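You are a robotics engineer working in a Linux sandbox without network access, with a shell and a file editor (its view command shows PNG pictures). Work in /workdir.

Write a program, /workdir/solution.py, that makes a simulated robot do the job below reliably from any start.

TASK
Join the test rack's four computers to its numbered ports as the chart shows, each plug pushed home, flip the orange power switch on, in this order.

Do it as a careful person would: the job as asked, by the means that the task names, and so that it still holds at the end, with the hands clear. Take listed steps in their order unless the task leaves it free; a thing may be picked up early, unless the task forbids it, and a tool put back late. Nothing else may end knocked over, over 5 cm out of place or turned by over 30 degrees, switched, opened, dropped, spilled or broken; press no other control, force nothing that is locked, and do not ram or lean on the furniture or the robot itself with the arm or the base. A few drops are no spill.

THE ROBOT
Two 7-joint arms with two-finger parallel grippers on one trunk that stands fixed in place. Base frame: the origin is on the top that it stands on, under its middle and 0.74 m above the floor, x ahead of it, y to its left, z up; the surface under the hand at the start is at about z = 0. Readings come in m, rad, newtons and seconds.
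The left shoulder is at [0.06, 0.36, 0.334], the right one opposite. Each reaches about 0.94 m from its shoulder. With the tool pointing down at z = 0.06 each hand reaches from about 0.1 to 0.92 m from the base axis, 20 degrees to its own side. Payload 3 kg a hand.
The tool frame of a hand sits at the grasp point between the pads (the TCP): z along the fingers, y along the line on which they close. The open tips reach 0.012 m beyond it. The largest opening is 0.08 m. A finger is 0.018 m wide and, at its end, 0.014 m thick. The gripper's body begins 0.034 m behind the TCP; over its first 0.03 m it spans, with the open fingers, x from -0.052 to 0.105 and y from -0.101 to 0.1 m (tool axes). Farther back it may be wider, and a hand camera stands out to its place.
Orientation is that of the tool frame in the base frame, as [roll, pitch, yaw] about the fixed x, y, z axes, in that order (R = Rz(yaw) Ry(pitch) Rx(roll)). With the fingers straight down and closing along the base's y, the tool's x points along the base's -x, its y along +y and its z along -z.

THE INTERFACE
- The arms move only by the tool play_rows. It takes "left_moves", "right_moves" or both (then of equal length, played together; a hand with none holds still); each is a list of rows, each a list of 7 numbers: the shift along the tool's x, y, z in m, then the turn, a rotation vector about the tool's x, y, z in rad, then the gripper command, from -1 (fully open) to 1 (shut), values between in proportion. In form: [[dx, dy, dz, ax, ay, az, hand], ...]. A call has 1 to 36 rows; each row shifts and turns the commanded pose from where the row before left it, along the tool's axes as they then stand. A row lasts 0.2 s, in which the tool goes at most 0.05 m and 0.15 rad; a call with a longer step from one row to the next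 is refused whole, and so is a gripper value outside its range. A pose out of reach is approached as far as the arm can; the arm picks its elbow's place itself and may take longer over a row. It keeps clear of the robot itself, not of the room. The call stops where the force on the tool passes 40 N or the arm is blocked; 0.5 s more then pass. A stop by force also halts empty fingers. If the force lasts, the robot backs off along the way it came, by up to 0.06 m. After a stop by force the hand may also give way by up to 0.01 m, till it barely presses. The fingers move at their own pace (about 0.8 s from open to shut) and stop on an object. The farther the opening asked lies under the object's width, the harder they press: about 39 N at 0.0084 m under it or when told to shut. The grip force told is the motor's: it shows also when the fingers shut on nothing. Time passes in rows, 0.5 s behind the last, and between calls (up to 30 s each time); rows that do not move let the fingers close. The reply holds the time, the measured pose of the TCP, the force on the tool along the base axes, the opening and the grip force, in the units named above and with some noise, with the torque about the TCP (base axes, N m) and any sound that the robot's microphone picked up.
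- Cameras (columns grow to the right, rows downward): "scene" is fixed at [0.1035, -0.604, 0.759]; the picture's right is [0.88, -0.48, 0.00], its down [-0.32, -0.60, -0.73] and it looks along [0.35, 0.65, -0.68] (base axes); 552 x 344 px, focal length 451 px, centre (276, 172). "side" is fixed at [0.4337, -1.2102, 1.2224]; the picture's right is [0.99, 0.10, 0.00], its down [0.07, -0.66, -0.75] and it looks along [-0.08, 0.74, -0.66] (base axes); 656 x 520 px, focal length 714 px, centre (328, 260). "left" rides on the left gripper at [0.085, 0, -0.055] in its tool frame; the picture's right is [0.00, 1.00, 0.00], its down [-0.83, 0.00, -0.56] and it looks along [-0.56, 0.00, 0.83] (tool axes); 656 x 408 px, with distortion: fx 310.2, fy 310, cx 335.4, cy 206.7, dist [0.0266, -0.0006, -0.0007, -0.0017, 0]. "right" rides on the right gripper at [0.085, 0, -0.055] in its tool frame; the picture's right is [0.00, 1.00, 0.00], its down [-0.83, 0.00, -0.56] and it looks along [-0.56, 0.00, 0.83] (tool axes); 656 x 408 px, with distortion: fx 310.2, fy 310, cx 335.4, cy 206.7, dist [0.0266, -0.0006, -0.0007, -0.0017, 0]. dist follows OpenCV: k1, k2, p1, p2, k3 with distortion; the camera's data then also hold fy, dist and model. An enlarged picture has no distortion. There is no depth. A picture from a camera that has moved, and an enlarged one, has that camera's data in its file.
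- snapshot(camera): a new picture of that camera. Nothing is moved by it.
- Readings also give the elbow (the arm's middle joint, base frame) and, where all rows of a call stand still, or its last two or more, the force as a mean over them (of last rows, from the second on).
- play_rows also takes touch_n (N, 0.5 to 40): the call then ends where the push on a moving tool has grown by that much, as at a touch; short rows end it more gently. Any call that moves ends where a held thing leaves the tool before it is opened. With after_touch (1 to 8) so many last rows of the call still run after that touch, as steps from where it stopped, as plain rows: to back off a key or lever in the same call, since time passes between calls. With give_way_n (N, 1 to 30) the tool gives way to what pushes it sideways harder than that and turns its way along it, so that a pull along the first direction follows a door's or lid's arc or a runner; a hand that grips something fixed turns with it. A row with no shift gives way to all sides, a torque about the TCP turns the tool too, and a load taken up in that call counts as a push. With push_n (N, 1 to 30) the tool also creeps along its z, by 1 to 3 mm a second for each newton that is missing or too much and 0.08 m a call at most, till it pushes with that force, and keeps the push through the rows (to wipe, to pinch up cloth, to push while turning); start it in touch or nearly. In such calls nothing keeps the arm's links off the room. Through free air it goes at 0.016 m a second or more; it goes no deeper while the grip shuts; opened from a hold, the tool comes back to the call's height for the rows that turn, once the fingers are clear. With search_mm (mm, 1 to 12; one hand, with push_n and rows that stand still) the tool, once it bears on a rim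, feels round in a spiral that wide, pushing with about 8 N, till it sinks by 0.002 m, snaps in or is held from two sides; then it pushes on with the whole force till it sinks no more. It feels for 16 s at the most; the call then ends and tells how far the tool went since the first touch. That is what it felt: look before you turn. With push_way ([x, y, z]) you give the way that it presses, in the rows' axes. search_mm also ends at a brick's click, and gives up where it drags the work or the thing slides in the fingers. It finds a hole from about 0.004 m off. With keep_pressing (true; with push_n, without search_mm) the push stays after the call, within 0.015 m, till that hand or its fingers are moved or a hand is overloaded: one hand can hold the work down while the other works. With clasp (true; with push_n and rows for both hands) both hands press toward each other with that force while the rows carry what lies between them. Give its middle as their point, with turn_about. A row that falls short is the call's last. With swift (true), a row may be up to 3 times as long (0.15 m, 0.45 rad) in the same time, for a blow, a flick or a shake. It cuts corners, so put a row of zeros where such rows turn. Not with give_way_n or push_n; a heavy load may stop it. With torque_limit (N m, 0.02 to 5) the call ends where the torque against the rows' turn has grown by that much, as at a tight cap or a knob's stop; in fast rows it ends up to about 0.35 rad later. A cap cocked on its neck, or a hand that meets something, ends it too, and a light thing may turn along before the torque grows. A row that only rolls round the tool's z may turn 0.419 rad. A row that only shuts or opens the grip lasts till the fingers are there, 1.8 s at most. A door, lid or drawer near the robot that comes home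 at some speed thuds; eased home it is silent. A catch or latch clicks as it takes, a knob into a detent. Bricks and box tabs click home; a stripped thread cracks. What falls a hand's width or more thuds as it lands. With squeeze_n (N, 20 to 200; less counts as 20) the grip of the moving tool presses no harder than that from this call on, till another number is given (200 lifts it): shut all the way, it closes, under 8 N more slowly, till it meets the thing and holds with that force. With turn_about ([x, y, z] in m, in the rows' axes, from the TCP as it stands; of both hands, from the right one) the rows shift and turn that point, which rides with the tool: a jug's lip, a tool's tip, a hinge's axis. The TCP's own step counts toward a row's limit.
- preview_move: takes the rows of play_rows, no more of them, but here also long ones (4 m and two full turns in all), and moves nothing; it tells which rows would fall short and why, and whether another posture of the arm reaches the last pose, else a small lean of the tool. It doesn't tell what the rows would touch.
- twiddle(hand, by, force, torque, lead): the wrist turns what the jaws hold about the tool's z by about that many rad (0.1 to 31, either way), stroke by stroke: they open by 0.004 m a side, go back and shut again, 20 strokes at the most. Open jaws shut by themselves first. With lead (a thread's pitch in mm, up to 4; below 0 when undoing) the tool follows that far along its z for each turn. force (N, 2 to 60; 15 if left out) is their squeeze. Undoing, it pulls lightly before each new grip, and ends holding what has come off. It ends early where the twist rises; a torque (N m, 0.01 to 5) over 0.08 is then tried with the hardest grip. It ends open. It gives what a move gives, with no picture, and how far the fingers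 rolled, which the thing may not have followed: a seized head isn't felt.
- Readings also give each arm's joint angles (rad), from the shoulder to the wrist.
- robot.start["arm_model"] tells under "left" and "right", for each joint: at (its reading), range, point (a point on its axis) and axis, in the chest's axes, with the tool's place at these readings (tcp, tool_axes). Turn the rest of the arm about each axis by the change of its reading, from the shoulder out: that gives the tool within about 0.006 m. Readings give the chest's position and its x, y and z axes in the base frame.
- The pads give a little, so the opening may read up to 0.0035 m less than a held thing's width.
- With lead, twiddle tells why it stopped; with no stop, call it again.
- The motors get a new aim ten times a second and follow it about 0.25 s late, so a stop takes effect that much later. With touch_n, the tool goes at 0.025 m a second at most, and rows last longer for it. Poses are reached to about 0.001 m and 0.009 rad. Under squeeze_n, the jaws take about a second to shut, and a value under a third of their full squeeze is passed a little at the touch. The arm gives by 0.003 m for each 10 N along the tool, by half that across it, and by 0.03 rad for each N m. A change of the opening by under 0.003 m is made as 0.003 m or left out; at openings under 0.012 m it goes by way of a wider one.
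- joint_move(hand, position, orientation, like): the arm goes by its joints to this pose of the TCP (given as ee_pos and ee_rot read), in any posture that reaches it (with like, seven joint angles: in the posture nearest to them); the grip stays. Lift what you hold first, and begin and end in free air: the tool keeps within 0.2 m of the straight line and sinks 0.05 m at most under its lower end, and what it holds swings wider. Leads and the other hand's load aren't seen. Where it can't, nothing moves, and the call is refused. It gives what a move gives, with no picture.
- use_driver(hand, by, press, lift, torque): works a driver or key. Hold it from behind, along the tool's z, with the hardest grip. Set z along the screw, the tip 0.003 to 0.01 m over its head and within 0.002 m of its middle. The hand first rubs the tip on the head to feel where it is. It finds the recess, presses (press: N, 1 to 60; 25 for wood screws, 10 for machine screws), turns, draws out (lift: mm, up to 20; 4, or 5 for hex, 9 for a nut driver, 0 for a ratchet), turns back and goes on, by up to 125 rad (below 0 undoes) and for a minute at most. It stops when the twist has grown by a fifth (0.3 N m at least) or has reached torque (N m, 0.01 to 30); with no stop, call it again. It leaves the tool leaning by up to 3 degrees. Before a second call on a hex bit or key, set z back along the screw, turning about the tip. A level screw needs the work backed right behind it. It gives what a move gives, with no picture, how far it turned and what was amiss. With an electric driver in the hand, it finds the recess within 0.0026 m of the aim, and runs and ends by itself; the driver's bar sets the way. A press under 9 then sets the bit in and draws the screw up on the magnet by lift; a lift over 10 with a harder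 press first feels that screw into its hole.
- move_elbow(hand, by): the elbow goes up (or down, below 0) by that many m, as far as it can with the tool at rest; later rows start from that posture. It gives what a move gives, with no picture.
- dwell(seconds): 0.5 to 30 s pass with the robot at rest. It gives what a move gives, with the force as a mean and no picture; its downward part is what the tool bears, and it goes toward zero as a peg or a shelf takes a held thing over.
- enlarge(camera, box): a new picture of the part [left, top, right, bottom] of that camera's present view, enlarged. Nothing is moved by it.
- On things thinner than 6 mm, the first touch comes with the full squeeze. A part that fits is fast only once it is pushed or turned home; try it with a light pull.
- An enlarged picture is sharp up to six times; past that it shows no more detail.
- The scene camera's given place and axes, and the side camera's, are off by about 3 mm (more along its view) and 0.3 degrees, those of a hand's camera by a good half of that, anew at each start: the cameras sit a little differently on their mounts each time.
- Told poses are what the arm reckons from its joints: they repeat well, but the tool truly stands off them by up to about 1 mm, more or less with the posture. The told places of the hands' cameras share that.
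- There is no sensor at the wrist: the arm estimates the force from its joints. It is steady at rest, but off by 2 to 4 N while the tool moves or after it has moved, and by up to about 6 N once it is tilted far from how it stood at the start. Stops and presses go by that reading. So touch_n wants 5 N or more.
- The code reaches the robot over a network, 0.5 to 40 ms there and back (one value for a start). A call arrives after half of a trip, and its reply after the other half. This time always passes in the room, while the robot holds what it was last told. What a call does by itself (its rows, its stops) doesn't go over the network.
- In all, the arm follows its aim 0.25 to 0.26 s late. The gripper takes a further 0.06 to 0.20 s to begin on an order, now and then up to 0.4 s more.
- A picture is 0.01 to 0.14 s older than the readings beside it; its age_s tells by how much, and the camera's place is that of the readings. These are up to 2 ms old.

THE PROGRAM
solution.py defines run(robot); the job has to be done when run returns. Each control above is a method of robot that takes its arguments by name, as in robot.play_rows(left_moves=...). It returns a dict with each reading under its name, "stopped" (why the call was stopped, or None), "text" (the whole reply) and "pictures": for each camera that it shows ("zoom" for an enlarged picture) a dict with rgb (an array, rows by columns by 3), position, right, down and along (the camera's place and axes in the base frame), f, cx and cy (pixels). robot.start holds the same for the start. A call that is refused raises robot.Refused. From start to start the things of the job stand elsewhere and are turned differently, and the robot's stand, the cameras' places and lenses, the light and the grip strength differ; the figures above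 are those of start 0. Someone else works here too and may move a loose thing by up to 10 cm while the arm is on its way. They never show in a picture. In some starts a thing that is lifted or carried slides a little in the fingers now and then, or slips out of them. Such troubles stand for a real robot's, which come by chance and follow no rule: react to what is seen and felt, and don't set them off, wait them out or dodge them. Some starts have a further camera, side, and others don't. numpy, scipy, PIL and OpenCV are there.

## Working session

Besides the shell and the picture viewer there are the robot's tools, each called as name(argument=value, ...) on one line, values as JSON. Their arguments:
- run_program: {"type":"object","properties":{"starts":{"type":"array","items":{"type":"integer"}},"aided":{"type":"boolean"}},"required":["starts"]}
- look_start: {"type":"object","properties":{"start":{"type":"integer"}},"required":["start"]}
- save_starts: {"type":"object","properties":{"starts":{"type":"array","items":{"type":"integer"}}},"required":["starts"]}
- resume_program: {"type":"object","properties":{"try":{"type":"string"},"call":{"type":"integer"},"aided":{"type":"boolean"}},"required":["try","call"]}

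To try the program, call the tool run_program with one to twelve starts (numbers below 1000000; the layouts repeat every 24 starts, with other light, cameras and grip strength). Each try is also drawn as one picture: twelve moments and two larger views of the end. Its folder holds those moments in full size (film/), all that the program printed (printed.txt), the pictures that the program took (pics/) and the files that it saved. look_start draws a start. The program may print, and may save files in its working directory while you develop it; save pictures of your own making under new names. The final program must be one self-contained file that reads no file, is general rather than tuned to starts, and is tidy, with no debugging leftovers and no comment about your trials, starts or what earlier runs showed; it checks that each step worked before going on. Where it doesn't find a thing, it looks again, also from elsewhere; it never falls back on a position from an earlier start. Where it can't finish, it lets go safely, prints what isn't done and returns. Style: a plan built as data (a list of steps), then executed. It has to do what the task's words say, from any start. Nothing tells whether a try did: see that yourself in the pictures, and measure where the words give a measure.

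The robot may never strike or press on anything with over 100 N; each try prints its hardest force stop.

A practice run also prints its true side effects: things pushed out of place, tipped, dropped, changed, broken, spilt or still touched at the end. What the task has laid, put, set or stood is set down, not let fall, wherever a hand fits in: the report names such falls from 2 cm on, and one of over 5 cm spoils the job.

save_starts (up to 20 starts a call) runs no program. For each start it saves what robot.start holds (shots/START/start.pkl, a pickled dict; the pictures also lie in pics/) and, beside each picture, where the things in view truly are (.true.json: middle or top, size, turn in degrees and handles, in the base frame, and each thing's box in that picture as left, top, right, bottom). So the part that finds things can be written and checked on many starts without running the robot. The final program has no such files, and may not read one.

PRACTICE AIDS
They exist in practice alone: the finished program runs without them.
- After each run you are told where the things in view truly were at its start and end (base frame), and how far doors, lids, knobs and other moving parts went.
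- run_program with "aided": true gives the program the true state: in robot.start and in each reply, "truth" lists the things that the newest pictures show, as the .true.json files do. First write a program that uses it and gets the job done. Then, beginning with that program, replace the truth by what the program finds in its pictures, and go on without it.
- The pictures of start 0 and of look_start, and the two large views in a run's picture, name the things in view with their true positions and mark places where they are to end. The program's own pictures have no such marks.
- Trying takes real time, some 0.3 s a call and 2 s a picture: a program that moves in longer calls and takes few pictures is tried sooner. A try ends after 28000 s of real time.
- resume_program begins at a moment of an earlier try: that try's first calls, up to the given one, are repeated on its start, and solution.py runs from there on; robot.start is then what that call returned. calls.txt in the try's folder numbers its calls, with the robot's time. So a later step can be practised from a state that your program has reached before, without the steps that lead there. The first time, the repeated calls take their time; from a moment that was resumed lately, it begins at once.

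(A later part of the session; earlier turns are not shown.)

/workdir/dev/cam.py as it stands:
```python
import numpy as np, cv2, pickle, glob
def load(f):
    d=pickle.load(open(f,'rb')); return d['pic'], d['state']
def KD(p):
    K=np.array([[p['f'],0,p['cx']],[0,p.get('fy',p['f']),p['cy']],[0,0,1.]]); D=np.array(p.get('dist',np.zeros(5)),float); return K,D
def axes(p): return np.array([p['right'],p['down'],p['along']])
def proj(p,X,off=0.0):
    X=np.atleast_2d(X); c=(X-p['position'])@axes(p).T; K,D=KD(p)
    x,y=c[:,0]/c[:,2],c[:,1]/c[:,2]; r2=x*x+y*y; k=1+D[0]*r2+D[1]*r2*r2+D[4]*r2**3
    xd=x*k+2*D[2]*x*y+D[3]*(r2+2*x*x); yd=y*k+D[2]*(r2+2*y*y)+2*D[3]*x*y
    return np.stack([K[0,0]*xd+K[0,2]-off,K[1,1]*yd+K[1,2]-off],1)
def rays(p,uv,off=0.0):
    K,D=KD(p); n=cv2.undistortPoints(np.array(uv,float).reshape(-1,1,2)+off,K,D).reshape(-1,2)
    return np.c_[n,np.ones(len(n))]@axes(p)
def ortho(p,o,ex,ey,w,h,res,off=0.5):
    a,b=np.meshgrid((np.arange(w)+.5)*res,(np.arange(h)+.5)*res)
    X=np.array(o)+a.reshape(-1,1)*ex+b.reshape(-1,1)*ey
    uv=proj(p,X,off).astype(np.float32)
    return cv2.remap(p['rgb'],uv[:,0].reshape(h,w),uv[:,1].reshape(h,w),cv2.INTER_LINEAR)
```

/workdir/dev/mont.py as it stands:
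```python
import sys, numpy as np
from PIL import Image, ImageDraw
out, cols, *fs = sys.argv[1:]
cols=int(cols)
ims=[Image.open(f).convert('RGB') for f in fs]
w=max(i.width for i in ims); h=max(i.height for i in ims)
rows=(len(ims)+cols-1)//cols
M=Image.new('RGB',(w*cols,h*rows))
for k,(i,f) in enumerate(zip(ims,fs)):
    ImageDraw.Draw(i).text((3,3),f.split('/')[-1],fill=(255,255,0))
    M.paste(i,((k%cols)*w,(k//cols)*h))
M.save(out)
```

View /workdir/tmp/a.png

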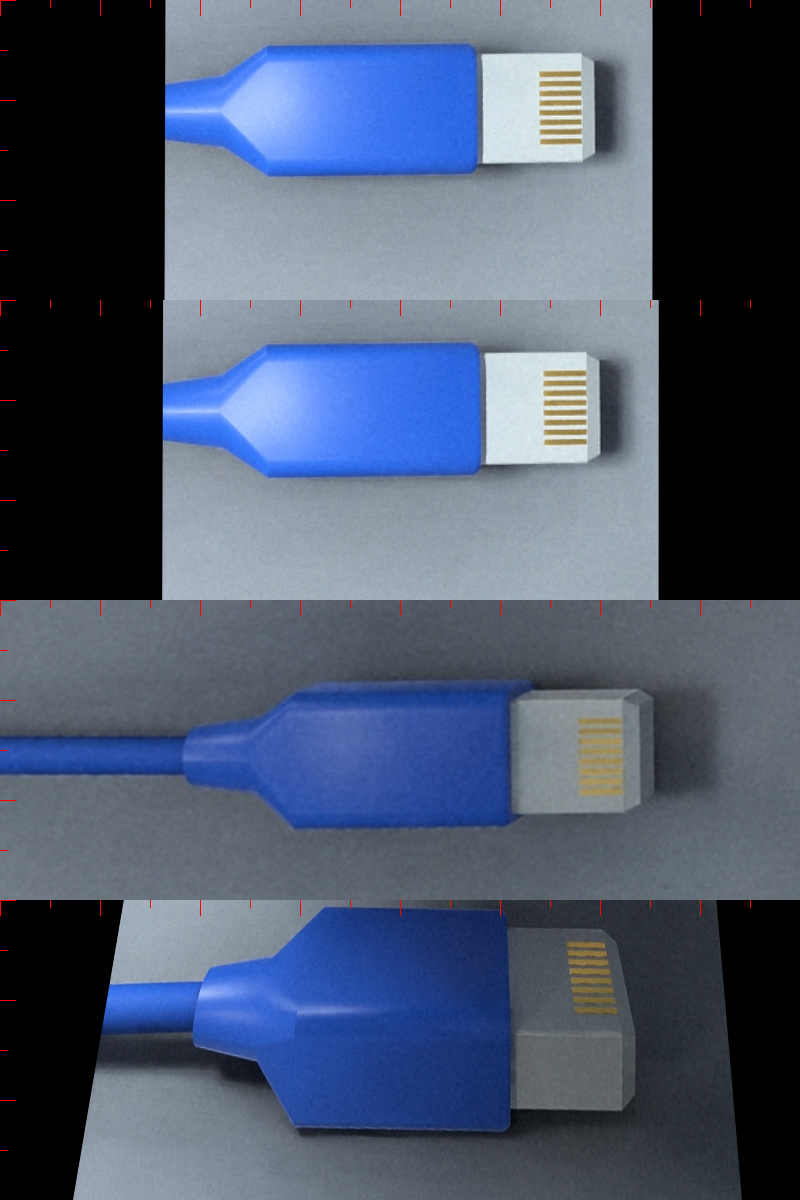

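run_program(starts=[0], aided=true)

```text
start 0: the program ran to its end; ended at 26 s after 27 calls; force stops 0; side effects: none; picture: runs/005_start0/film.png
truly, at the start (base frame, m): red patch lead middle [0.223, 0.264, 0.003]; red plug middle [0.197, 0.14, 0.006], turned 176.0 degrees; red plug middle [0.24, 0.135, 0.006], turned 179.0 degrees; yellow patch lead middle [0.282, 0.273, 0.004]; yellow plug middle [0.336, 0.154, 0.006], turned -146.0 degrees; yellow plug middle [0.37, 0.183, 0.006], turned -150.0 degrees; green patch lead middle [0.185, -0.142, 0.003]; green plug middle [0.184, -0.013, 0.006], turned -9.0 degrees; green plug middle [0.227, -0.021, 0.006], turned -9.0 degrees; blue patch lead middle [0.27, -0.153, 0.003]; blue plug middle [0.297, -0.027, 0.006], turned -22.0 degrees; blue plug middle [0.338, -0.044, 0.006], turned -22.0 degrees; orange power switch middle [0.436, -0.021, 0.089], slid to 0.0 (shut 0.0, open 0.016); patch chart middle [0.644, -0.033, 0.187], turned -91.0 degrees; air station hood middle [0.325, -0.32, 0.032], turned -90.0 degrees; scrap tray middle [0.44, -0.412, 0.011], turned -90.0 degrees
truly, at the end (base frame, m): red patch lead middle [0.223, 0.264, 0.003]; red plug middle [0.197, 0.14, 0.006], turned 176.0 degrees; red plug middle [0.24, 0.135, 0.006], turned 179.0 degrees; yellow patch lead middle [0.282, 0.273, 0.004]; yellow plug middle [0.336, 0.154, 0.006], turned -146.0 degrees; yellow plug middle [0.37, 0.183, 0.006], turned -150.0 degrees; green patch lead middle [0.256, 0.073, 0.003]; green plug middle [0.393, 0.083, 0.006], turned -93.0 degrees; green plug middle [0.366, 0.025, 0.006], turned -96.0 degrees; blue patch lead middle [0.27, -0.153, 0.003]; blue plug middle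 [0.297, -0.027, 0.006], turned -22.0 degrees; blue plug middle [0.338, -0.044, 0.006], turned -22.0 degrees; orange power switch middle [0.436, -0.021, 0.089], slid to 0.0 (shut 0.0, open 0.016); air station hood middle [0.325, -0.32, 0.032], turned -90.0 degrees
truly, parts that move: orange power switch slides from 0 (shut) to 16 (open) mm: 0 at the start, 0 to 0 on the way, 0 at the end
.393  0.085  0.0515] err mm [-3.8  0.3 -0.1] rot [-0.001 -0.005 -0.005] F [-12.7  -3.2   1.5] w 0.0131 None t 19.1
[]
right go [0.395  0.085  0.0515] err mm [-5.8  0.5 -0.1] rot [ 0.004 -0.003 -0.003] F [-29.3  -5.6   4.8] w 0.0131 None t 20.3
[]
time: 20.3
left_ee_pos: [0.3802, 0.4494, 0.4194]
left_ee_rot: [3.141, 0.0, -3.14]
left_contact_force: [1.4, 0.9, 0.0]
left_torque: [-0.18, -0.01, -0.02]
left_width: 0.08
left_grasp_force: 0.1
left_joint angles: [-0.056, -0.738, -0.168, 2.505, -0.115, 1.37, -0.155]
left_elbow: [-0.093, 0.3652, 0.6218]
right_ee_pos: [0.3892, 0.0855, 0.0514]
right_ee_rot: [-3.138, 0.117, -3.138]
right_contact_force: [-29.3, -5.6, 4.8]
right_torque: [0.42, 0.0, -0.05]
right_width: 0.0131
right_grasp_force: 39.2
right_joint angles: [0.881, 0.503, 0.044, 2.22, -0.325, 0.367, 1.215]
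right_elbow: [0.2001, -0.1841, 0.5709]
right joints allow a turn about the tool's z of: [1.745, -5.411]
chest position: [0.0, -0.0002, 0.3338]
chest axes: [[1.0, 0.0, 0.0001], [0.0, 1.0, 0.0], [-0.0001, 0.0, 1.0]]
right go [0.3892 0.0855 0.0514] err mm [-0.1 -0.1 -0.1] rot [0. 0. 0.] F [ 0.8 -2.4  0.2] w 0.0221 None t 22.3
right go [0.3791 0.0854 0.1313] err mm [10.5 -2.   0.3] rot [0. 0. 0.] F [ 0.3 -2.8 -1.6] w 0.0221 None t 24.4
right go [0.22 0.   0.33] err mm [ 2.1 -0.1  0.3] rot [-0.007 -0.004  0.002] F [-0.3 -1.3  0.5] w 0.0221 None t 26.4
[{'name': 'red plug', 'centre': [0.197, 0.14, 0.006], 'size': [0.014, 0.012, 0.047], 'yaw': 176.0, 'tilt': 90, 'foot_top_z': [0.0, 0.012]}, {'name': 'red plug', 'centre': [0.24, 0.135, 0.006], 'size': [0.014, 0.012, 0.047], 'yaw': 179.0, 'tilt': 90, 'foot_top_z': [0.0, 0.012]}, {'name': 'yellow plug', 'centre': [0.336, 0.154, 0.006], 'size': [0.014, 0.012, 0.047], 'yaw': -146.0, 'tilt': 90, 'foot_top_z': [0.0, 0.012]}, {'name': 'yellow plug', 'centre': [0.37, 0.183, 0.006], 'size': [0.014, 0.012, 0.047], 'yaw': -150.0, 'tilt': 90, 'foot_top_z': [0.0, 0.012]}, {'name': 'green plug', 'centre': [0.393, 0.083, 0.006], 'size': [0.014, 0.012, 0.047], 'yaw': -93.0, 'tilt': 90, 'foot_top_z': [0.0, 0.012]}, {'name': 'green plug', 'centre': [0.366, 0.025, 0.006], 'size': [0.014, 0.012, 0.047], 'yaw': -96.0, 'tilt': 90, 'foot_top_z': [0.0, 0.012]}, {'name': 'blue plug', 'centre': [0.297, -0.027, 0.006], 'size': [0.014, 0.012, 0.047], 'yaw': -22.0, 'tilt': 90, 'foot_top_z': [0.0, 0.012]}, {'name': 'blue plug', 'centre': [0.338, -0.044, 0.006], 'size': [0.014, 0.012, 0.047], 'yaw': -22.0, 'tilt': 90, 'foot_top_z': [0.0, 0.012]}]
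```

```bash
cd /workdir/runs/005_start0; head -24 printed.txt; cd pics; python3 /workdir/dev/mont.py /workdir/tmp/a.png 3 $(ls *.png | grep -v ^000)
```

```text
left go [0.38 0.45 0.42] err mm [ 0.1 -0.5 -0.6] rot [-0.001 -0.    -0.002] F [ 0.8  0.7 -0.2] w 0.08 None t 2.5
right go [ 0.4  -0.15  0.4 ] err mm [-0.2 -0.1  0.1] rot [ 0.002  0.003 -0.001] F [ 3.  -1.9 -0.9] w 0.08 None t 3.9
right go [ 0.1837 -0.015   0.1335] err mm [-1.7  0.6  1.3] rot [-0.001 -0.004 -0.   ] F [ 2.3 -2.3  0.4] w 0.0338 None t 6.6
right go [ 0.1837 -0.015   0.0285] err mm [ 0.8  1.1 -0.6] rot [-0.003 -0.005  0.002] F [-0.5 -3.5  2.1] w 0.0338 None t 7.7
right go [ 0.1837 -0.015   0.0135] err mm [-0.2 -1.4  0.3] rot [0.001 0.004 0.004] F [ 2.1 -2.3  0.8] w 0.0338 None t 8.8
grip 0.0131 39.5 [ 0.2 -2.1  0.8]
right go [ 0.1837 -0.015   0.1135] err mm [-0.4 -0.4  0.5] rot [0.006 0.004 0.004] F [ 1.2 -2.  -2.5] w 0.0131 None t 11.5
right go [0.37  0.085 0.09 ] err mm [-0.2  0.1 -0.7] rot [-0.011 -0.003 -0.001] F [ 0.1 -3.7  1.1] w 0.0131 None t 14.3
right go [0.385  0.085  0.0515] err mm [-0.2 -0.6  0. ] rot [0.002 0.001 0.006] F [ 0.9 -1.5  1.3] w 0.0131 None t 15.5
right go [0.387  0.085  0.0515] err mm [-0.3  0.3  0.2] rot [ 0.004  0.    -0.003] F [-0.4 -3.4  0. ] w 0.0131 None t 16.4
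[]
right go [0.389  0.085  0.0515] err mm [0.1 0.  0. ] rot [ 0.004  0.    -0.003] F [-0.5 -2.3  0. ] w 0.0131 None t 17.4
[]
right go [0.391  0.085  0.0515] err mm [-1.9  0.3 -0.1] rot [-0.002  0.     0.   ] F [-4.1 -1.4 -0.1] w 0.0131 None t 18.2
[]
right go [0.393  0.085  0.0515] err mm [-3.8  0.3 -0.1] rot [-0.001 -0.005 -0.005] F [-12.7  -3.2   1.5] w 0.0131 None t 19.1
[]
right go [0.395  0.085  0.0515] err mm [-5.8  0.5 -0.1] rot [ 0.004 -0.003 -0.003] F [-29.3  -5.6   4.8] w 0.0131 None t 20.3
[]
time: 20.3
left_ee_pos: [0.3802, 0.4494, 0.4194]
left_ee_rot: [3.141, 0.0, -3.14]
left_contact_force: [1.4, 0.9, 0.0]
left_torque: [-0.18, -0.01, -0.02]
```

View /workdir/tmp/a.png

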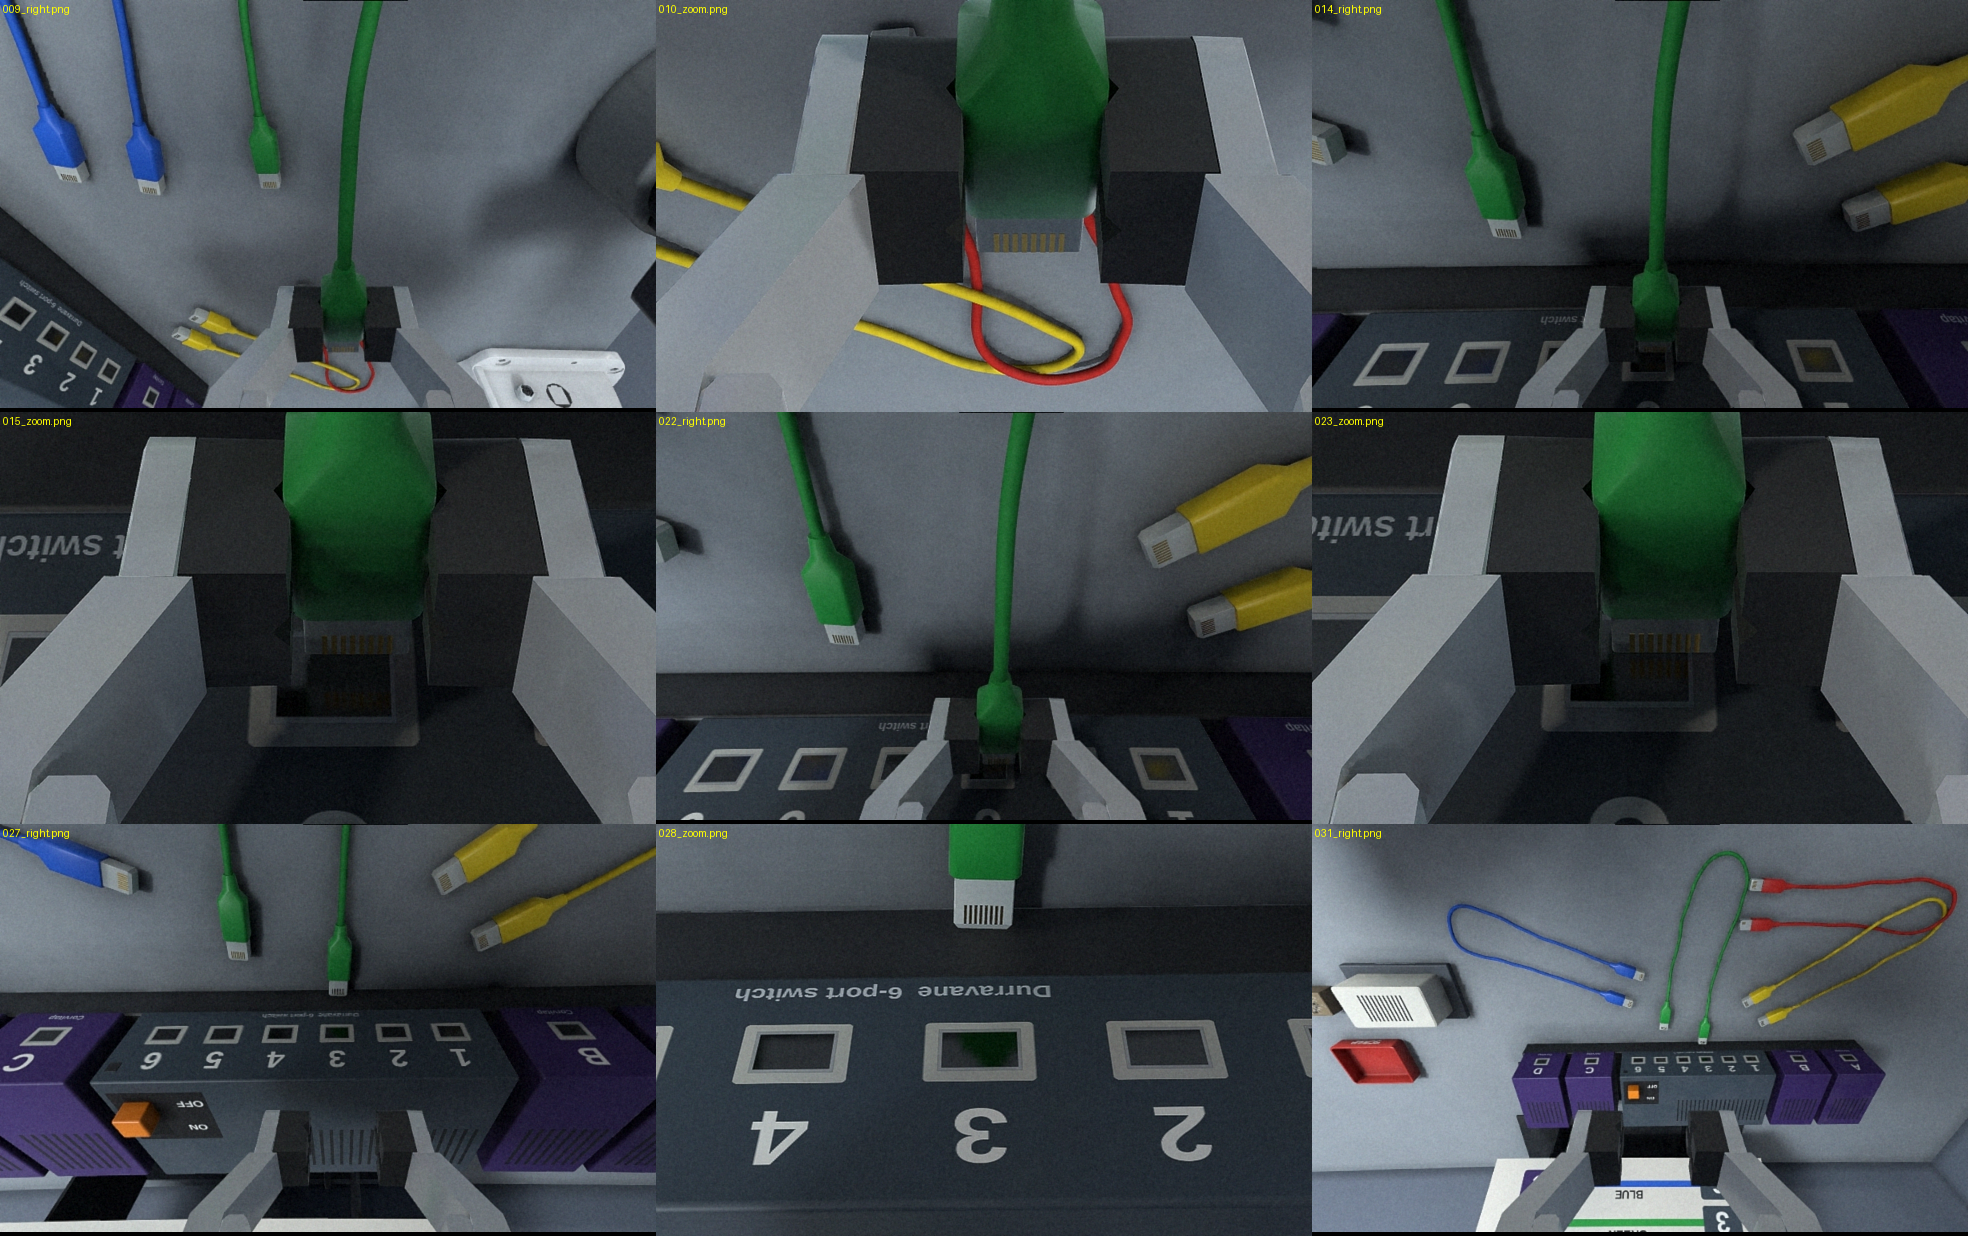

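```bash
cd /workdir/dev; cat > m3.py <<'EOF'
from cam import *
import sys
from scipy.optimize import least_squares
from scipy.spatial.transform import Rotation as Rot
JY=np.array([213.5,145,80,48,16,-16,-48,-80,-145,-213.5])*1e-3
res=0.00025
def tmpl():
    s=4; r=res/s; w,h=int(0.025/res)*s,int(0.019/res)*s
    a,b=np.meshgrid((np.arange(w)+.5-w/2)*r,(np.arange(h)+.5-h/2)*r)
    t=((abs(a)<.0095)&(abs(b)<.0075))&~((abs(a)<.0063)&(abs(b)<.0043))
    return cv2.GaussianBlur(cv2.resize(t.astype(np.float32),(w//s,h//s),interpolation=cv2.INTER_AREA),(0,0),1.0)
T=tmpl()
def find(p,X,OFF):
    W,H=T.shape[1]+56,T.shape[0]+56
    o=np.array(X)+[0,W/2*res,H/2*res]
    c=proj(p,[o,o+[0,-W*res,-H*res],o+[0,0,-H*res],o+[0,-W*res,0]])
    if c.min()<-5 or c[:,0].max()>660 or c[:,1].max()>412: return None
    im=ortho(p,o,np.array([0,-1,0]),np.array([0,0,-1]),W,H,res,OFF).astype(np.float32)[:,:,1]
    m=cv2.matchTemplate(im,T,cv2.TM_CCOEFF_NORMED); _,v,_,(i,j)=cv2.minMaxLoc(m)
    if v<0.75 or not(0<i<56 and 0<j<56): return None
    di=.5*(m[j,i-1]-m[j,i+1])/(m[j,i-1]-2*m[j,i]+m[j,i+1]); dj=.5*(m[j-1,i]-m[j+1,i])/(m[j-1,i]-2*m[j,i]+m[j+1,i])
    return np.array(X)+[0,-(i+di-28)*res,-(j+dj-28)*res],v
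for OFF in [0.5,0.0]:
  obs=[]
  for f in sorted(glob.glob('../runs/00[345]_start0/k*.pkl')):
    if 'scene' in f or 'side' in f: continue
    p,s=load(f); o=[]
    for k,y in enumerate(JY):
        r=find(p,[0.415,0.068+y,0.044],OFF)
        if r: o.append((k,r[0]))
    if o:
        obs.append((f,p,s,o))
        if OFF: print(f[8:],np.round(s['right_ee_rot'],2),' '.join(f'{k}:({(X[1]-JY[k])*1e3:.1f},{X[2]*1e3:.1f})' for k,X in o))
  def resid(v,show=False):
    out=[]
    for f,p,s,o in obs:
        R=Rot.from_euler('xyz',s['right_ee_rot']).as_matrix()
        dR=R@Rot.from_rotvec(v[3:6]).as_matrix()@R.T
        c=p['position']+R@v[:3]; e=[]
        for k,X in o:
            d=dR@(X-p['position']); y=JY[k]+np.sign(JY[k])*({0:v[10],9:v[10],1:v[11],8:v[11]}.get(k,0))
            J=np.array([v[6]-y*v[9],v[7]+y,v[8]])
            Y=c+d*(J[0]-c[0])/d[0]; e+=list((Y-J)[1:]*1e3)
        if show: print(f[8:],np.round(np.array(e).reshape(-1,2).mean(0),2),np.round(np.array(e).reshape(-1,2).std(0),2))
        out+=e
    return np.array(out)
  r=least_squares(resid,[0,0,0,0,0,0,.415,.068,.044,0,0,0],x_scale=1e-3); print(OFF,np.round(r.x*1e3,2),np.sqrt(np.mean(r.fun**2))); 
  if OFF: resid(r.x,True)
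EOF
python3 m3.py
```

```text
003_start0/k000_right.pkl [3.14 0.5  3.14] 0:(71.6,41.8) 1:(69.1,42.9) 2:(67.7,44.0) 3:(67.6,44.3) 4:(67.6,44.9) 5:(67.8,45.6) 6:(68.1,45.8) 7:(68.5,46.6) 8:(68.6,47.4) 9:(68.7,48.6)
003_start0/k001_right.pkl [-3.14  0.3  -3.14] 3:(69.2,44.5) 4:(69.3,44.7) 5:(69.1,44.8) 6:(69.2,45.0) 8:(69.2,45.4)
003_start0/k003_right.pkl [-3.14  0.25  3.14] 3:(70.5,44.1) 5:(69.1,44.3) 6:(69.3,44.4) 7:(69.3,44.5)
003_start0/k004_zoom.pkl [-3.14  0.25  3.14] 6:(69.3,44.5) 7:(69.3,44.5)
004_start0/k000_right.pkl [-3.14  0.87 -3.14] 3:(65.8,43.1) 4:(65.7,43.5) 5:(65.8,43.9) 6:(66.1,44.3) 7:(66.4,44.7) 8:(66.4,45.5)
004_start0/k002_right.pkl [-3.14  0.87 -3.14] 3:(65.7,43.2) 4:(65.7,43.5) 5:(65.8,43.9) 6:(66.0,44.3) 7:(66.3,44.8) 8:(66.3,45.6)
004_start0/k004_right.pkl [3.14 0.6  2.83] 6:(66.2,43.1) 7:(66.4,43.4) 8:(66.2,44.1) 9:(66.3,44.7)
004_start0/k006_right.pkl [-3.13 -0.    2.01] 4:(65.2,42.2) 5:(65.2,43.0) 6:(65.4,43.8) 7:(65.8,44.5) 8:(66.2,46.1) 9:(67.1,47.8)
004_start0/k012_right.pkl [ 3.14  0.   -3.14] 1:(73.5,40.3) 2:(70.8,41.1) 3:(70.2,41.2) 4:(69.7,41.8) 5:(69.4,42.2) 6:(69.0,42.5) 7:(69.0,43.1) 8:(68.0,43.7) 9:(67.1,44.6)
005_start0/k004_right.pkl [-3.14  0.12 -3.14] 2:(69.4,43.2) 6:(68.2,43.7)
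005_start0/k006_right.pkl [3.14 0.13 3.14] 1:(71.5,41.7) 2:(69.0,42.5) 3:(68.5,42.8) 4:(68.3,43.3) 5:(68.3,43.7) 6:(68.5,44.2) 7:(68.9,44.5)
005_start0/k007_zoom.pkl [3.14 0.13 3.14] 3:(68.5,42.9) 4:(68.3,43.3) 5:(68.3,43.7)
005_start0/k008_right.pkl [ 3.14 -0.    3.14] 0:(73.8,40.8) 1:(71.2,42.0) 2:(69.6,42.8) 3:(69.4,43.3) 4:(69.3,43.5) 5:(69.2,44.1) 6:(69.2,44.6) 7:(69.4,44.9) 8:(68.8,45.9) 9:(68.1,46.7)
0.5 [  0.53  -1.81  -2.56  -2.24   5.65  12.87 413.27  65.05  45.15  -2.54
   2.33   1.13] 0.6235445259890108
003_start0/k000_right.pkl [ 0.71 -0.05] [0.33 0.11]
003_start0/k001_right.pkl [0.63 0.93] [0.24 0.34]
003_start0/k003_right.pkl [0.82 1.25] [0.22 0.28]
003_start0/k004_zoom.pkl [0.92 1.03] [0.04 0.12]
004_start0/k000_right.pkl [-0.99 -0.52] [0.35 0.02]
004_start0/k002_right.pkl [-1.06 -0.45] [0.36 0.01]
004_start0/k004_right.pkl [-0.49 -0.62] [0.37 0.15]
004_start0/k006_right.pkl [-0.41 -0.03] [0.13 0.07]
004_start0/k012_right.pkl [ 0.01 -0.41] [0.14 0.13]
005_start0/k004_right.pkl [0.33 0.36] [0.28 0.28]
005_start0/k006_right.pkl [0.58 0.06] [0.22 0.18]
005_start0/k007_zoom.pkl [0.51 0.06] [0.07 0.06]
005_start0/k008_right.pkl [-0.51 -0.03] [0.19 0.17]
0.0 [  0.88  -1.84  -2.49  -3.03   3.97  12.42 413.09  64.96  44.92  -2.53
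   2.42   1.2 ] 0.6665551749562827
```

```bash
cd /workdir/dev; cat > lib0.py <<'EOF'
import numpy as np, pickle, time
from scipy.spatial.transform import Rotation as Rot

def tool_R(heading, tilt=0.0, roll=0.0):
    base = np.array([[-1.,0,0],[0,1,0],[0,0,-1]])
    return Rot.from_euler('z', heading).as_matrix() @ Rot.from_euler('x', roll).as_matrix() @ Rot.from_euler('y', -tilt).as_matrix() @ base
def extra(r):
    return [l for l in r['text'].split('\n') if not l.startswith(('left_','right_','time','chest','left joints','right joints'))]
class Arm:
    def __init__(s, rig, side):
        s.rig, s.side, s.grip = rig, side, -1.0
        s.sync()
    def sync(s): s.cp, s.cR = s.p, s.R
    @property
    def p(s): return np.array(s.rig.last[s.side+'_ee_pos'])
    @property
    def R(s): return Rot.from_euler('xyz', s.rig.last[s.side+'_ee_rot']).as_matrix()
    @property
    def F(s): return np.array(s.rig.last[s.side+'_contact_force'])
    @property
    def w(s): return s.rig.last[s.side+'_width']
    def rows(s, way, step=0.04, turn=0.13, grip=None):
        p, R = s.cp, s.cR
        if grip is not None: s.grip = grip
        out = []
        for q, Q in way:
            q = np.array(q, float); Q = R if Q is None else Q
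            rv = Rot.from_matrix(R.T @ Q).as_rotvec()
            n = max(1, int(np.ceil(max(np.linalg.norm(q-p)/step, np.linalg.norm(rv)/turn))))
            d = (q-p)/n; dR = Rot.from_rotvec(rv/n).as_matrix()
            for i in range(n):
                out.append([*map(float, R.T@d), *map(float, rv/n), float(s.grip)])
                R = R @ dR
            p = q
        s.cp, s.cR = p, R
        return out
    def show(s, tag, r):
        e = Rot.from_matrix(s.cR @ s.R.T).as_rotvec()
        print(s.side[0], tag, np.round(s.p,4), 'err', np.round((s.p-s.cp)*1000,1), 'rot', np.round(e,3), 'F', s.F, 'w', s.w, 't', r['time'], r['stopped'] or '', extra(r) or '')
    def play(s, rows, tag='play', **kw):
        for i in range(0, len(rows), 36):
            r = s.rig.call('play_rows', **{s.side+'_moves': rows[i:i+36]}, **kw)
            if r['stopped']: break
        s.show(tag, r)
        if r['stopped'] or 'push_n' in kw: s.sync()
        return r
    def go(s, p, R=None, step=0.04, turn=0.13, grip=None, **kw):
        return s.play(s.rows([(p, R)], step, turn, grip), 'go', **kw)
    def path(s, way, step=0.04, turn=0.13, grip=None, **kw):
        return s.play(s.rows(way, step, turn, grip), 'path', **kw)
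    def still(s, n=2, grip=None, **kw):
        if grip is not None: s.grip=grip
        return s.play([[0]*6+[s.grip]]*n, 'still', **kw)

class Rig:
    def __init__(s, robot):
        s.robot, s.last, s.n = robot, dict(robot.start), 0
        s.L, s.Rr = Arm(s,'left'), Arm(s,'right')
    def call(s, name, **kw):
        r = getattr(s.robot, name)(**kw)
        s.last.update(r)
        return r
    def snap(s, cam, tag=None):
        r = s.call('snapshot', camera=cam); p = r['pictures'][cam]
        s.keep(p, tag or cam); return p
    def zoom(s, cam, box, tag=None):
        r = s.call('enlarge', camera=cam, box=[int(b) for b in box]); p = r['pictures']['zoom']
        s.keep(p, tag or 'zoom'); return p
    def keep(s, p, tag):
        d = {k:v for k,v in s.last.items() if k not in('pictures',)}
        pickle.dump({'pic':p,'state':d}, open(f'k{s.n:03d}_{tag}.pkl','wb')); s.n+=1
def proj(p, X):
    d = np.array(X)-p['position']; z = d@p['along']
    return np.array([p['cx']+p['f']*(d@p['right'])/z, p['cy']+p['f']*(d@p['down'])/z])
def zat(g, cam, X, w, tag='zoom'):
    p = g.snap(cam); u = proj(p, X); h = w*408/656
    u[0]=np.clip(u[0],w/2,656-w/2); u[1]=np.clip(u[1],h/2,408-h/2)
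    return g.zoom(cam,[u[0]-w/2,u[1]-h/2,u[0]+w/2,u[1]+h/2],tag)
def gw(w): return 1-w/0.04
def tplugs(g,name=''):
    T=[t for t in g.last['truth'] if t['name'].endswith(name+' plug')]
    for t in T: print('   ',t['name'],t['centre'],t['yaw'],t['tilt'],t['foot_top_z'])
    return T
EOF
cat > e4.py <<'EOF'
TILT=0.12
def pick(g,A,t):
    h=np.radians(t['yaw']+90); c=np.array(t['centre']); d=np.array([np.cos(h),np.sin(h),0])
    p=c-0.002*d; p[2]=0.0135
    A.go(p+[0,0,0.12],tool_R(h,TILT),grip=gw(0.034))
    A.go(p+[0,0,0.015],tool_R(h,TILT)); A.still(3)
    A.go(p,tool_R(h,TILT),step=0.005); A.still(3)
    A.still(1,grip=1)
    A.go(p+[0,0,0.05],tool_R(h,TILT),step=0.02)
def insert(g,A,y):
    A.go([0.37,y,0.06],tool_R(0,TILT),step=0.025); A.still(3)
    A.go([0.385,y,0.044+0.0075],tool_R(0,TILT),step=0.02); A.still(3)
    zat(g,A.side,A.p+[0.02,0,-0.005],110)
    for i in range(14):
        r=A.go([0.387+0.002*i,y,0.044+0.0075],tool_R(0,TILT),step=0.002)
        if A.F[0]<-25: break
    zat(g,A.side,A.p+[0.02,0,-0.005],110)
    for i in range(8):
        r=A.go(A.cp-[0.002,0,0],None,step=0.002)
        if A.F[0]>6: break
    A.go(A.cp+[0.002,0,0])
    A.still(1,grip=gw(0.022))
    A.go(A.p+[-0.0,0,0.08])
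    zat(g,A.side,[0.40,y,0.044],200)
def run(robot):
    g = Rig(robot); L, R = g.L, g.Rr
    L.go([0.38,0.45,0.42], tool_R(0))
    R.go([0.40,-0.15,0.40], tool_R(0))
    T=[t for t in robot.start['truth'] if t['name']=='green plug']; T.sort(key=lambda t:t['centre'][0])
    pick(g,R,T[0])
    insert(g,R,0.082)
    R.go([0.22,0.0,0.33], tool_R(0)); g.snap('right'); tplugs(g,'green'); g.snap('scene')
EOF
cat lib0.py e4.py > ../solution.py
```

```text
(no output)
```

run_program(starts=[0], aided=true)

```text
start 0: the program ran to its end; ended at 38 s after 40 calls; force stops 0; side effects: none; picture: runs/006_start0/film.png
truly, at the start (base frame, m): red patch lead middle [0.223, 0.264, 0.003]; red plug middle [0.197, 0.14, 0.006], turned 176.0 degrees; red plug middle [0.24, 0.135, 0.006], turned 179.0 degrees; yellow patch lead middle [0.282, 0.273, 0.004]; yellow plug middle [0.336, 0.154, 0.006], turned -146.0 degrees; yellow plug middle [0.37, 0.183, 0.006], turned -150.0 degrees; green patch lead middle [0.185, -0.142, 0.003]; green plug middle [0.184, -0.013, 0.006], turned -9.0 degrees; green plug middle [0.227, -0.021, 0.006], turned -9.0 degrees; blue patch lead middle [0.27, -0.153, 0.003]; blue plug middle [0.297, -0.027, 0.006], turned -22.0 degrees; blue plug middle [0.338, -0.044, 0.006], turned -22.0 degrees; orange power switch middle [0.436, -0.021, 0.089], slid to 0.0 (shut 0.0, open 0.016); patch chart middle [0.644, -0.033, 0.187], turned -91.0 degrees; air station hood middle [0.325, -0.32, 0.032], turned -90.0 degrees; scrap tray middle [0.44, -0.412, 0.011], turned -90.0 degrees
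truly, at the end (base frame, m): red patch lead middle [0.223, 0.264, 0.003]; red plug middle [0.197, 0.14, 0.006], turned 176.0 degrees; red plug middle [0.24, 0.135, 0.006], turned 179.0 degrees; yellow patch lead middle [0.282, 0.273, 0.004]; yellow plug middle [0.336, 0.154, 0.006], turned -146.0 degrees; yellow plug middle [0.37, 0.183, 0.006], turned -150.0 degrees; green patch lead middle [0.259, 0.067, 0.003]; green plug middle [0.389, 0.081, 0.006], turned -92.0 degrees; green plug middle [0.38, 0.055, 0.006], turned -80.0 degrees; blue patch lead middle [0.27, -0.153, 0.003]; blue plug middle [0.297, -0.027, 0.006], turned -22.0 degrees; blue plug middle [0.338, -0.044, 0.006], turned -22.0 degrees; orange power switch middle [0.436, -0.021, 0.089], slid to 0.0 (shut 0.0, open 0.016); air station hood middle [0.325, -0.32, 0.032], turned -90.0 degrees
truly, parts that move: orange power switch slides from 0 (shut) to 16 (open) mm: 0 at the start, 0 to 0 on the way, 0 at the end
go [0.3853 0.0821 0.0516] err [0.3 0.1 0.1] rot [ 0.     0.    -0.004] F [ 1.5 -2.7  1.1] w 0.0131 t 18.0  
r still [0.3853 0.0821 0.0515] err [0.3 0.1 0. ] rot [0.001 0.001 0.006] F [ 1.6 -2.9  1.5] w 0.0131 t 19.1  
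r go [0.3868 0.0821 0.0515] err [-0.2  0.1  0. ] rot [0.001 0.001 0.006] F [ 2.2 -3.5 -0.2] w 0.0131 t 20.1  
r go [0.3893 0.0821 0.0525] err [0.3 0.1 1. ] rot [0.001 0.001 0.006] F [-0.2 -2.8 -0.8] w 0.0131 t 21.1  
r go [0.3893 0.0822 0.0523] err [-1.7  0.2  0.8] rot [ 0.002 -0.001  0.005] F [-4.2 -3.4  0.1] w 0.0131 t 22.0  
r go [0.3894 0.0823 0.0522] err [-3.6  0.3  0.7] rot [ 0.004 -0.003  0.002] F [-10.2  -5.3   2.6] w 0.0131 t 22.9  
r go [0.3894 0.0822 0.0522] err [-5.6  0.2  0.7] rot [ 0.004 -0.005 -0.001] F [-14.2  -3.8   2.8] w 0.0131 t 23.9  
r go [0.3895 0.0822 0.0522] err [-7.5  0.2  0.7] rot [ 0.006 -0.007 -0.003] F [-19.7  -4.6   4. ] w 0.0131 t 24.8  
r go [0.3895 0.0822 0.0522] err [-9.5  0.2  0.7] rot [ 0.006 -0.01  -0.006] F [-25.3  -5.4   4.9] w 0.0131 t 25.7  
r go [0.3895 0.0824 0.0521] err [-7.5  0.4  0.6] rot [ 0.007 -0.008 -0.001] F [-21.4  -6.4   4.8] w 0.0131 t 26.7  
r go [0.3894 0.0824 0.052 ] err [-5.6  0.4  0.5] rot [ 0.006 -0.005  0.001] F [-15.9  -5.9   3.3] w 0.0131 t 27.7  
r go [0.3894 0.0824 0.0518] err [-3.6  0.4  0.3] rot [ 0.004 -0.005  0.001] F [-12.4  -4.4   2.4] w 0.0131 t 28.6  
r go [0.3894 0.0824 0.0517] err [-1.6  0.4  0.2] rot [ 0.002 -0.001  0.004] F [-6.6 -3.5  1.3] w 0.0131 t 29.5  
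r go [0.3893 0.0822 0.0517] err [0.3 0.2 0.2] rot [-0.001  0.001  0.006] F [-0.9 -2.4  0.1] w 0.0131 t 30.5  
r go [0.3869 0.0822 0.0514] err [-0.1  0.2 -0.1] rot [-0.001  0.001  0.006] F [ 2.4 -1.9  0.1] w 0.0131 t 31.4  
r go [0.3853 0.0818 0.0522] err [ 0.3 -0.2  0.7] rot [-0.001  0.001  0.006] F [ 1.9 -2.1 -1. ] w 0.0131 t 32.3  
r go [0.3827 0.0823 0.0518] err [-0.3  0.3  0.3] rot [-0.001  0.001  0.006] F [ 1.2 -2.  -1.1] w 0.0131 t 33.3  
r go [0.3852 0.082  0.0519] err [0.2 0.  0.4] rot [-0.001  0.001  0.006] F [ 1.4 -2.1  0.2] w 0.0131 t 34.0  
r still [0.3852 0.082  0.0518] err [0.2 0.  0.3] rot [-0.001  0.001  0.006] F [ 1.5 -2.1  0.4] w 0.0221 t 35.1  
r go [0.3848 0.0821 0.132 ] err [-0.4  0.1  0.2] rot [-0.001  0.002  0.006] F [ 0.5 -1.5 -1. ] w 0.0221 t 36.3  
r go [ 2.205e-01 -1.000e-04  3.303e-01] err [ 0.5 -0.1  0.3] rot [-0.006  0.004  0.002] F [ 0.3 -1.4 -0.3] w 0.0221 t 38.4  
    green plug [0.389, 0.081, 0.006] -92.0 90 [0.0, 0.012]
    green plug [0.38, 0.055, 0.006] -80.0 90 [0.0, 0.012]
```

```bash
cd /workdir/runs/006_start0; cat printed.txt; cd pics; python3 /workdir/dev/mont.py /workdir/tmp/a.png 3 $(ls *.png | grep -v ^000)
```

```text
l go [0.3801 0.4495 0.4194] err [ 0.1 -0.5 -0.6] rot [-0.001 -0.    -0.002] F [ 0.8  0.7 -0.2] w 0.08 t 2.5  
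r go [ 0.3995 -0.15    0.4   ] err [-0.5  0.   0. ] rot [ 0.002  0.003 -0.001] F [ 3.2 -1.9 -0.7] w 0.08 t 3.9  
r go [ 0.1831 -0.0145  0.134 ] err [-0.6  0.5  0.5] rot [ 0.005 -0.     0.   ] F [ 2.3 -2.7  0.4] w 0.0338 t 6.6  
r go [ 0.1838 -0.0144  0.0295] err [0.1 0.6 1. ] rot [ 0.001 -0.002  0.002] F [-0.5 -3.4  2.6] w 0.0338 t 7.7  
r still [ 0.1834 -0.0149  0.0292] err [-0.3  0.1  0.7] rot [-0.    -0.002  0.002] F [ 1.  -3.8  2.8] w 0.0338 t 8.8  
r go [ 0.1832 -0.0149  0.0138] err [-0.5  0.1  0.3] rot [-0.    -0.002  0.002] F [ 0.7 -2.3  2.5] w 0.0338 t 10.0  
r still [ 0.1832 -0.0148  0.014 ] err [-0.5  0.2  0.5] rot [-0.    -0.002  0.002] F [ 0.6 -2.1  2.4] w 0.0338 t 11.1  
r still [ 0.1832 -0.0148  0.014 ] err [-0.5  0.2  0.5] rot [-0.    -0.002  0.002] F [ 0.7 -2.2  2.6] w 0.0131 t 12.3  
r go [ 0.1832 -0.0149  0.0641] err [-0.5  0.1  0.6] rot [-0.    -0.     0.002] F [ 0.2 -2.1 -1.1] w 0.0131 t 13.4  
r go [0.3703 0.0819 0.06  ] err [ 0.3 -0.1  0. ] rot [ 0.002  0.002 -0.001] F [-1.5 -3.6 -0.1] w 0.0131 t 16.1  
r still [0.37   0.082  0.0601] err [0.  0.  0.1] rot [ 0.     0.002 -0.004] F [-1.4 -3.5 -0.1] w 0.0131 t 17.3  
r go [0.3853 0.0821 0.0516] err [0.3 0.1 0.1] rot [ 0.     0.    -0.004] F [ 1.5 -2.7  1.1] w 0.0131 t 18.0  
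r still [0.3853 0.0821 0.0515] err [0.3 0.1 0. ] rot [0.001 0.001 0.006] F [ 1.6 -2.9  1.5] w 0.0131 t 19.1  
r go [0.3868 0.0821 0.0515] err [-0.2  0.1  0. ] rot [0.001 0.001 0.006] F [ 2.2 -3.5 -0.2] w 0.0131 t 20.1  
r go [0.3893 0.0821 0.0525] err [0.3 0.1 1. ] rot [0.001 0.001 0.006] F [-0.2 -2.8 -0.8] w 0.0131 t 21.1  
r go [0.3893 0.0822 0.0523] err [-1.7  0.2  0.8] rot [ 0.002 -0.001  0.005] F [-4.2 -3.4  0.1] w 0.0131 t 22.0  
r go [0.3894 0.0823 0.0522] err [-3.6  0.3  0.7] rot [ 0.004 -0.003  0.002] F [-10.2  -5.3   2.6] w 0.0131 t 22.9  
r go [0.3894 0.0822 0.0522] err [-5.6  0.2  0.7] rot [ 0.004 -0.005 -0.001] F [-14.2  -3.8   2.8] w 0.0131 t 23.9  
r go [0.3895 0.0822 0.0522] err [-7.5  0.2  0.7] rot [ 0.006 -0.007 -0.003] F [-19.7  -4.6   4. ] w 0.0131 t 24.8  
r go [0.3895 0.0822 0.0522] err [-9.5  0.2  0.7] rot [ 0.006 -0.01  -0.006] F [-25.3  -5.4   4.9] w 0.0131 t 25.7  
r go [0.3895 0.0824 0.0521] err [-7.5  0.4  0.6] rot [ 0.007 -0.008 -0.001] F [-21.4  -6.4   4.8] w 0.0131 t 26.7  
r go [0.3894 0.0824 0.052 ] err [-5.6  0.4  0.5] rot [ 0.006 -0.005  0.001] F [-15.9  -5.9   3.3] w 0.0131 t 27.7  
r go [0.3894 0.0824 0.0518] err [-3.6  0.4  0.3] rot [ 0.004 -0.005  0.001] F [-12.4  -4.4   2.4] w 0.0131 t 28.6  
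r go [0.3894 0.0824 0.0517] err [-1.6  0.4  0.2] rot [ 0.002 -0.001  0.004] F [-6.6 -3.5  1.3] w 0.0131 t 29.5  
r go [0.3893 0.0822 0.0517] err [0.3 0.2 0.2] rot [-0.001  0.001  0.006] F [-0.9 -2.4  0.1] w 0.0131 t 30.5  
r go [0.3869 0.0822 0.0514] err [-0.1  0.2 -0.1] rot [-0.001  0.001  0.006] F [ 2.4 -1.9  0.1] w 0.0131 t 31.4  
r go [0.3853 0.0818 0.0522] err [ 0.3 -0.2  0.7] rot [-0.001  0.001  0.006] F [ 1.9 -2.1 -1. ] w 0.0131 t 32.3  
r go [0.3827 0.0823 0.0518] err [-0.3  0.3  0.3] rot [-0.001  0.001  0.006] F [ 1.2 -2.  -1.1] w 0.0131 t 33.3  
r go [0.3852 0.082  0.0519] err [0.2 0.  0.4] rot [-0.001  0.001  0.006] F [ 1.4 -2.1  0.2] w 0.0131 t 34.0  
r still [0.3852 0.082  0.0518] err [0.2 0.  0.3] rot [-0.001  0.001  0.006] F [ 1.5 -2.1  0.4] w 0.0221 t 35.1  
r go [0.3848 0.0821 0.132 ] err [-0.4  0.1  0.2] rot [-0.001  0.002  0.006] F [ 0.5 -1.5 -1. ] w 0.0221 t 36.3  
r go [ 2.205e-01 -1.000e-04  3.303e-01] err [ 0.5 -0.1  0.3] rot [-0.006  0.004  0.002] F [ 0.3 -1.4 -0.3] w 0.0221 t 38.4  
    green plug [0.389, 0.081, 0.006] -92.0 90 [0.0, 0.012]
    green plug [0.38, 0.055, 0.006] -80.0 90 [0.0, 0.012]
```

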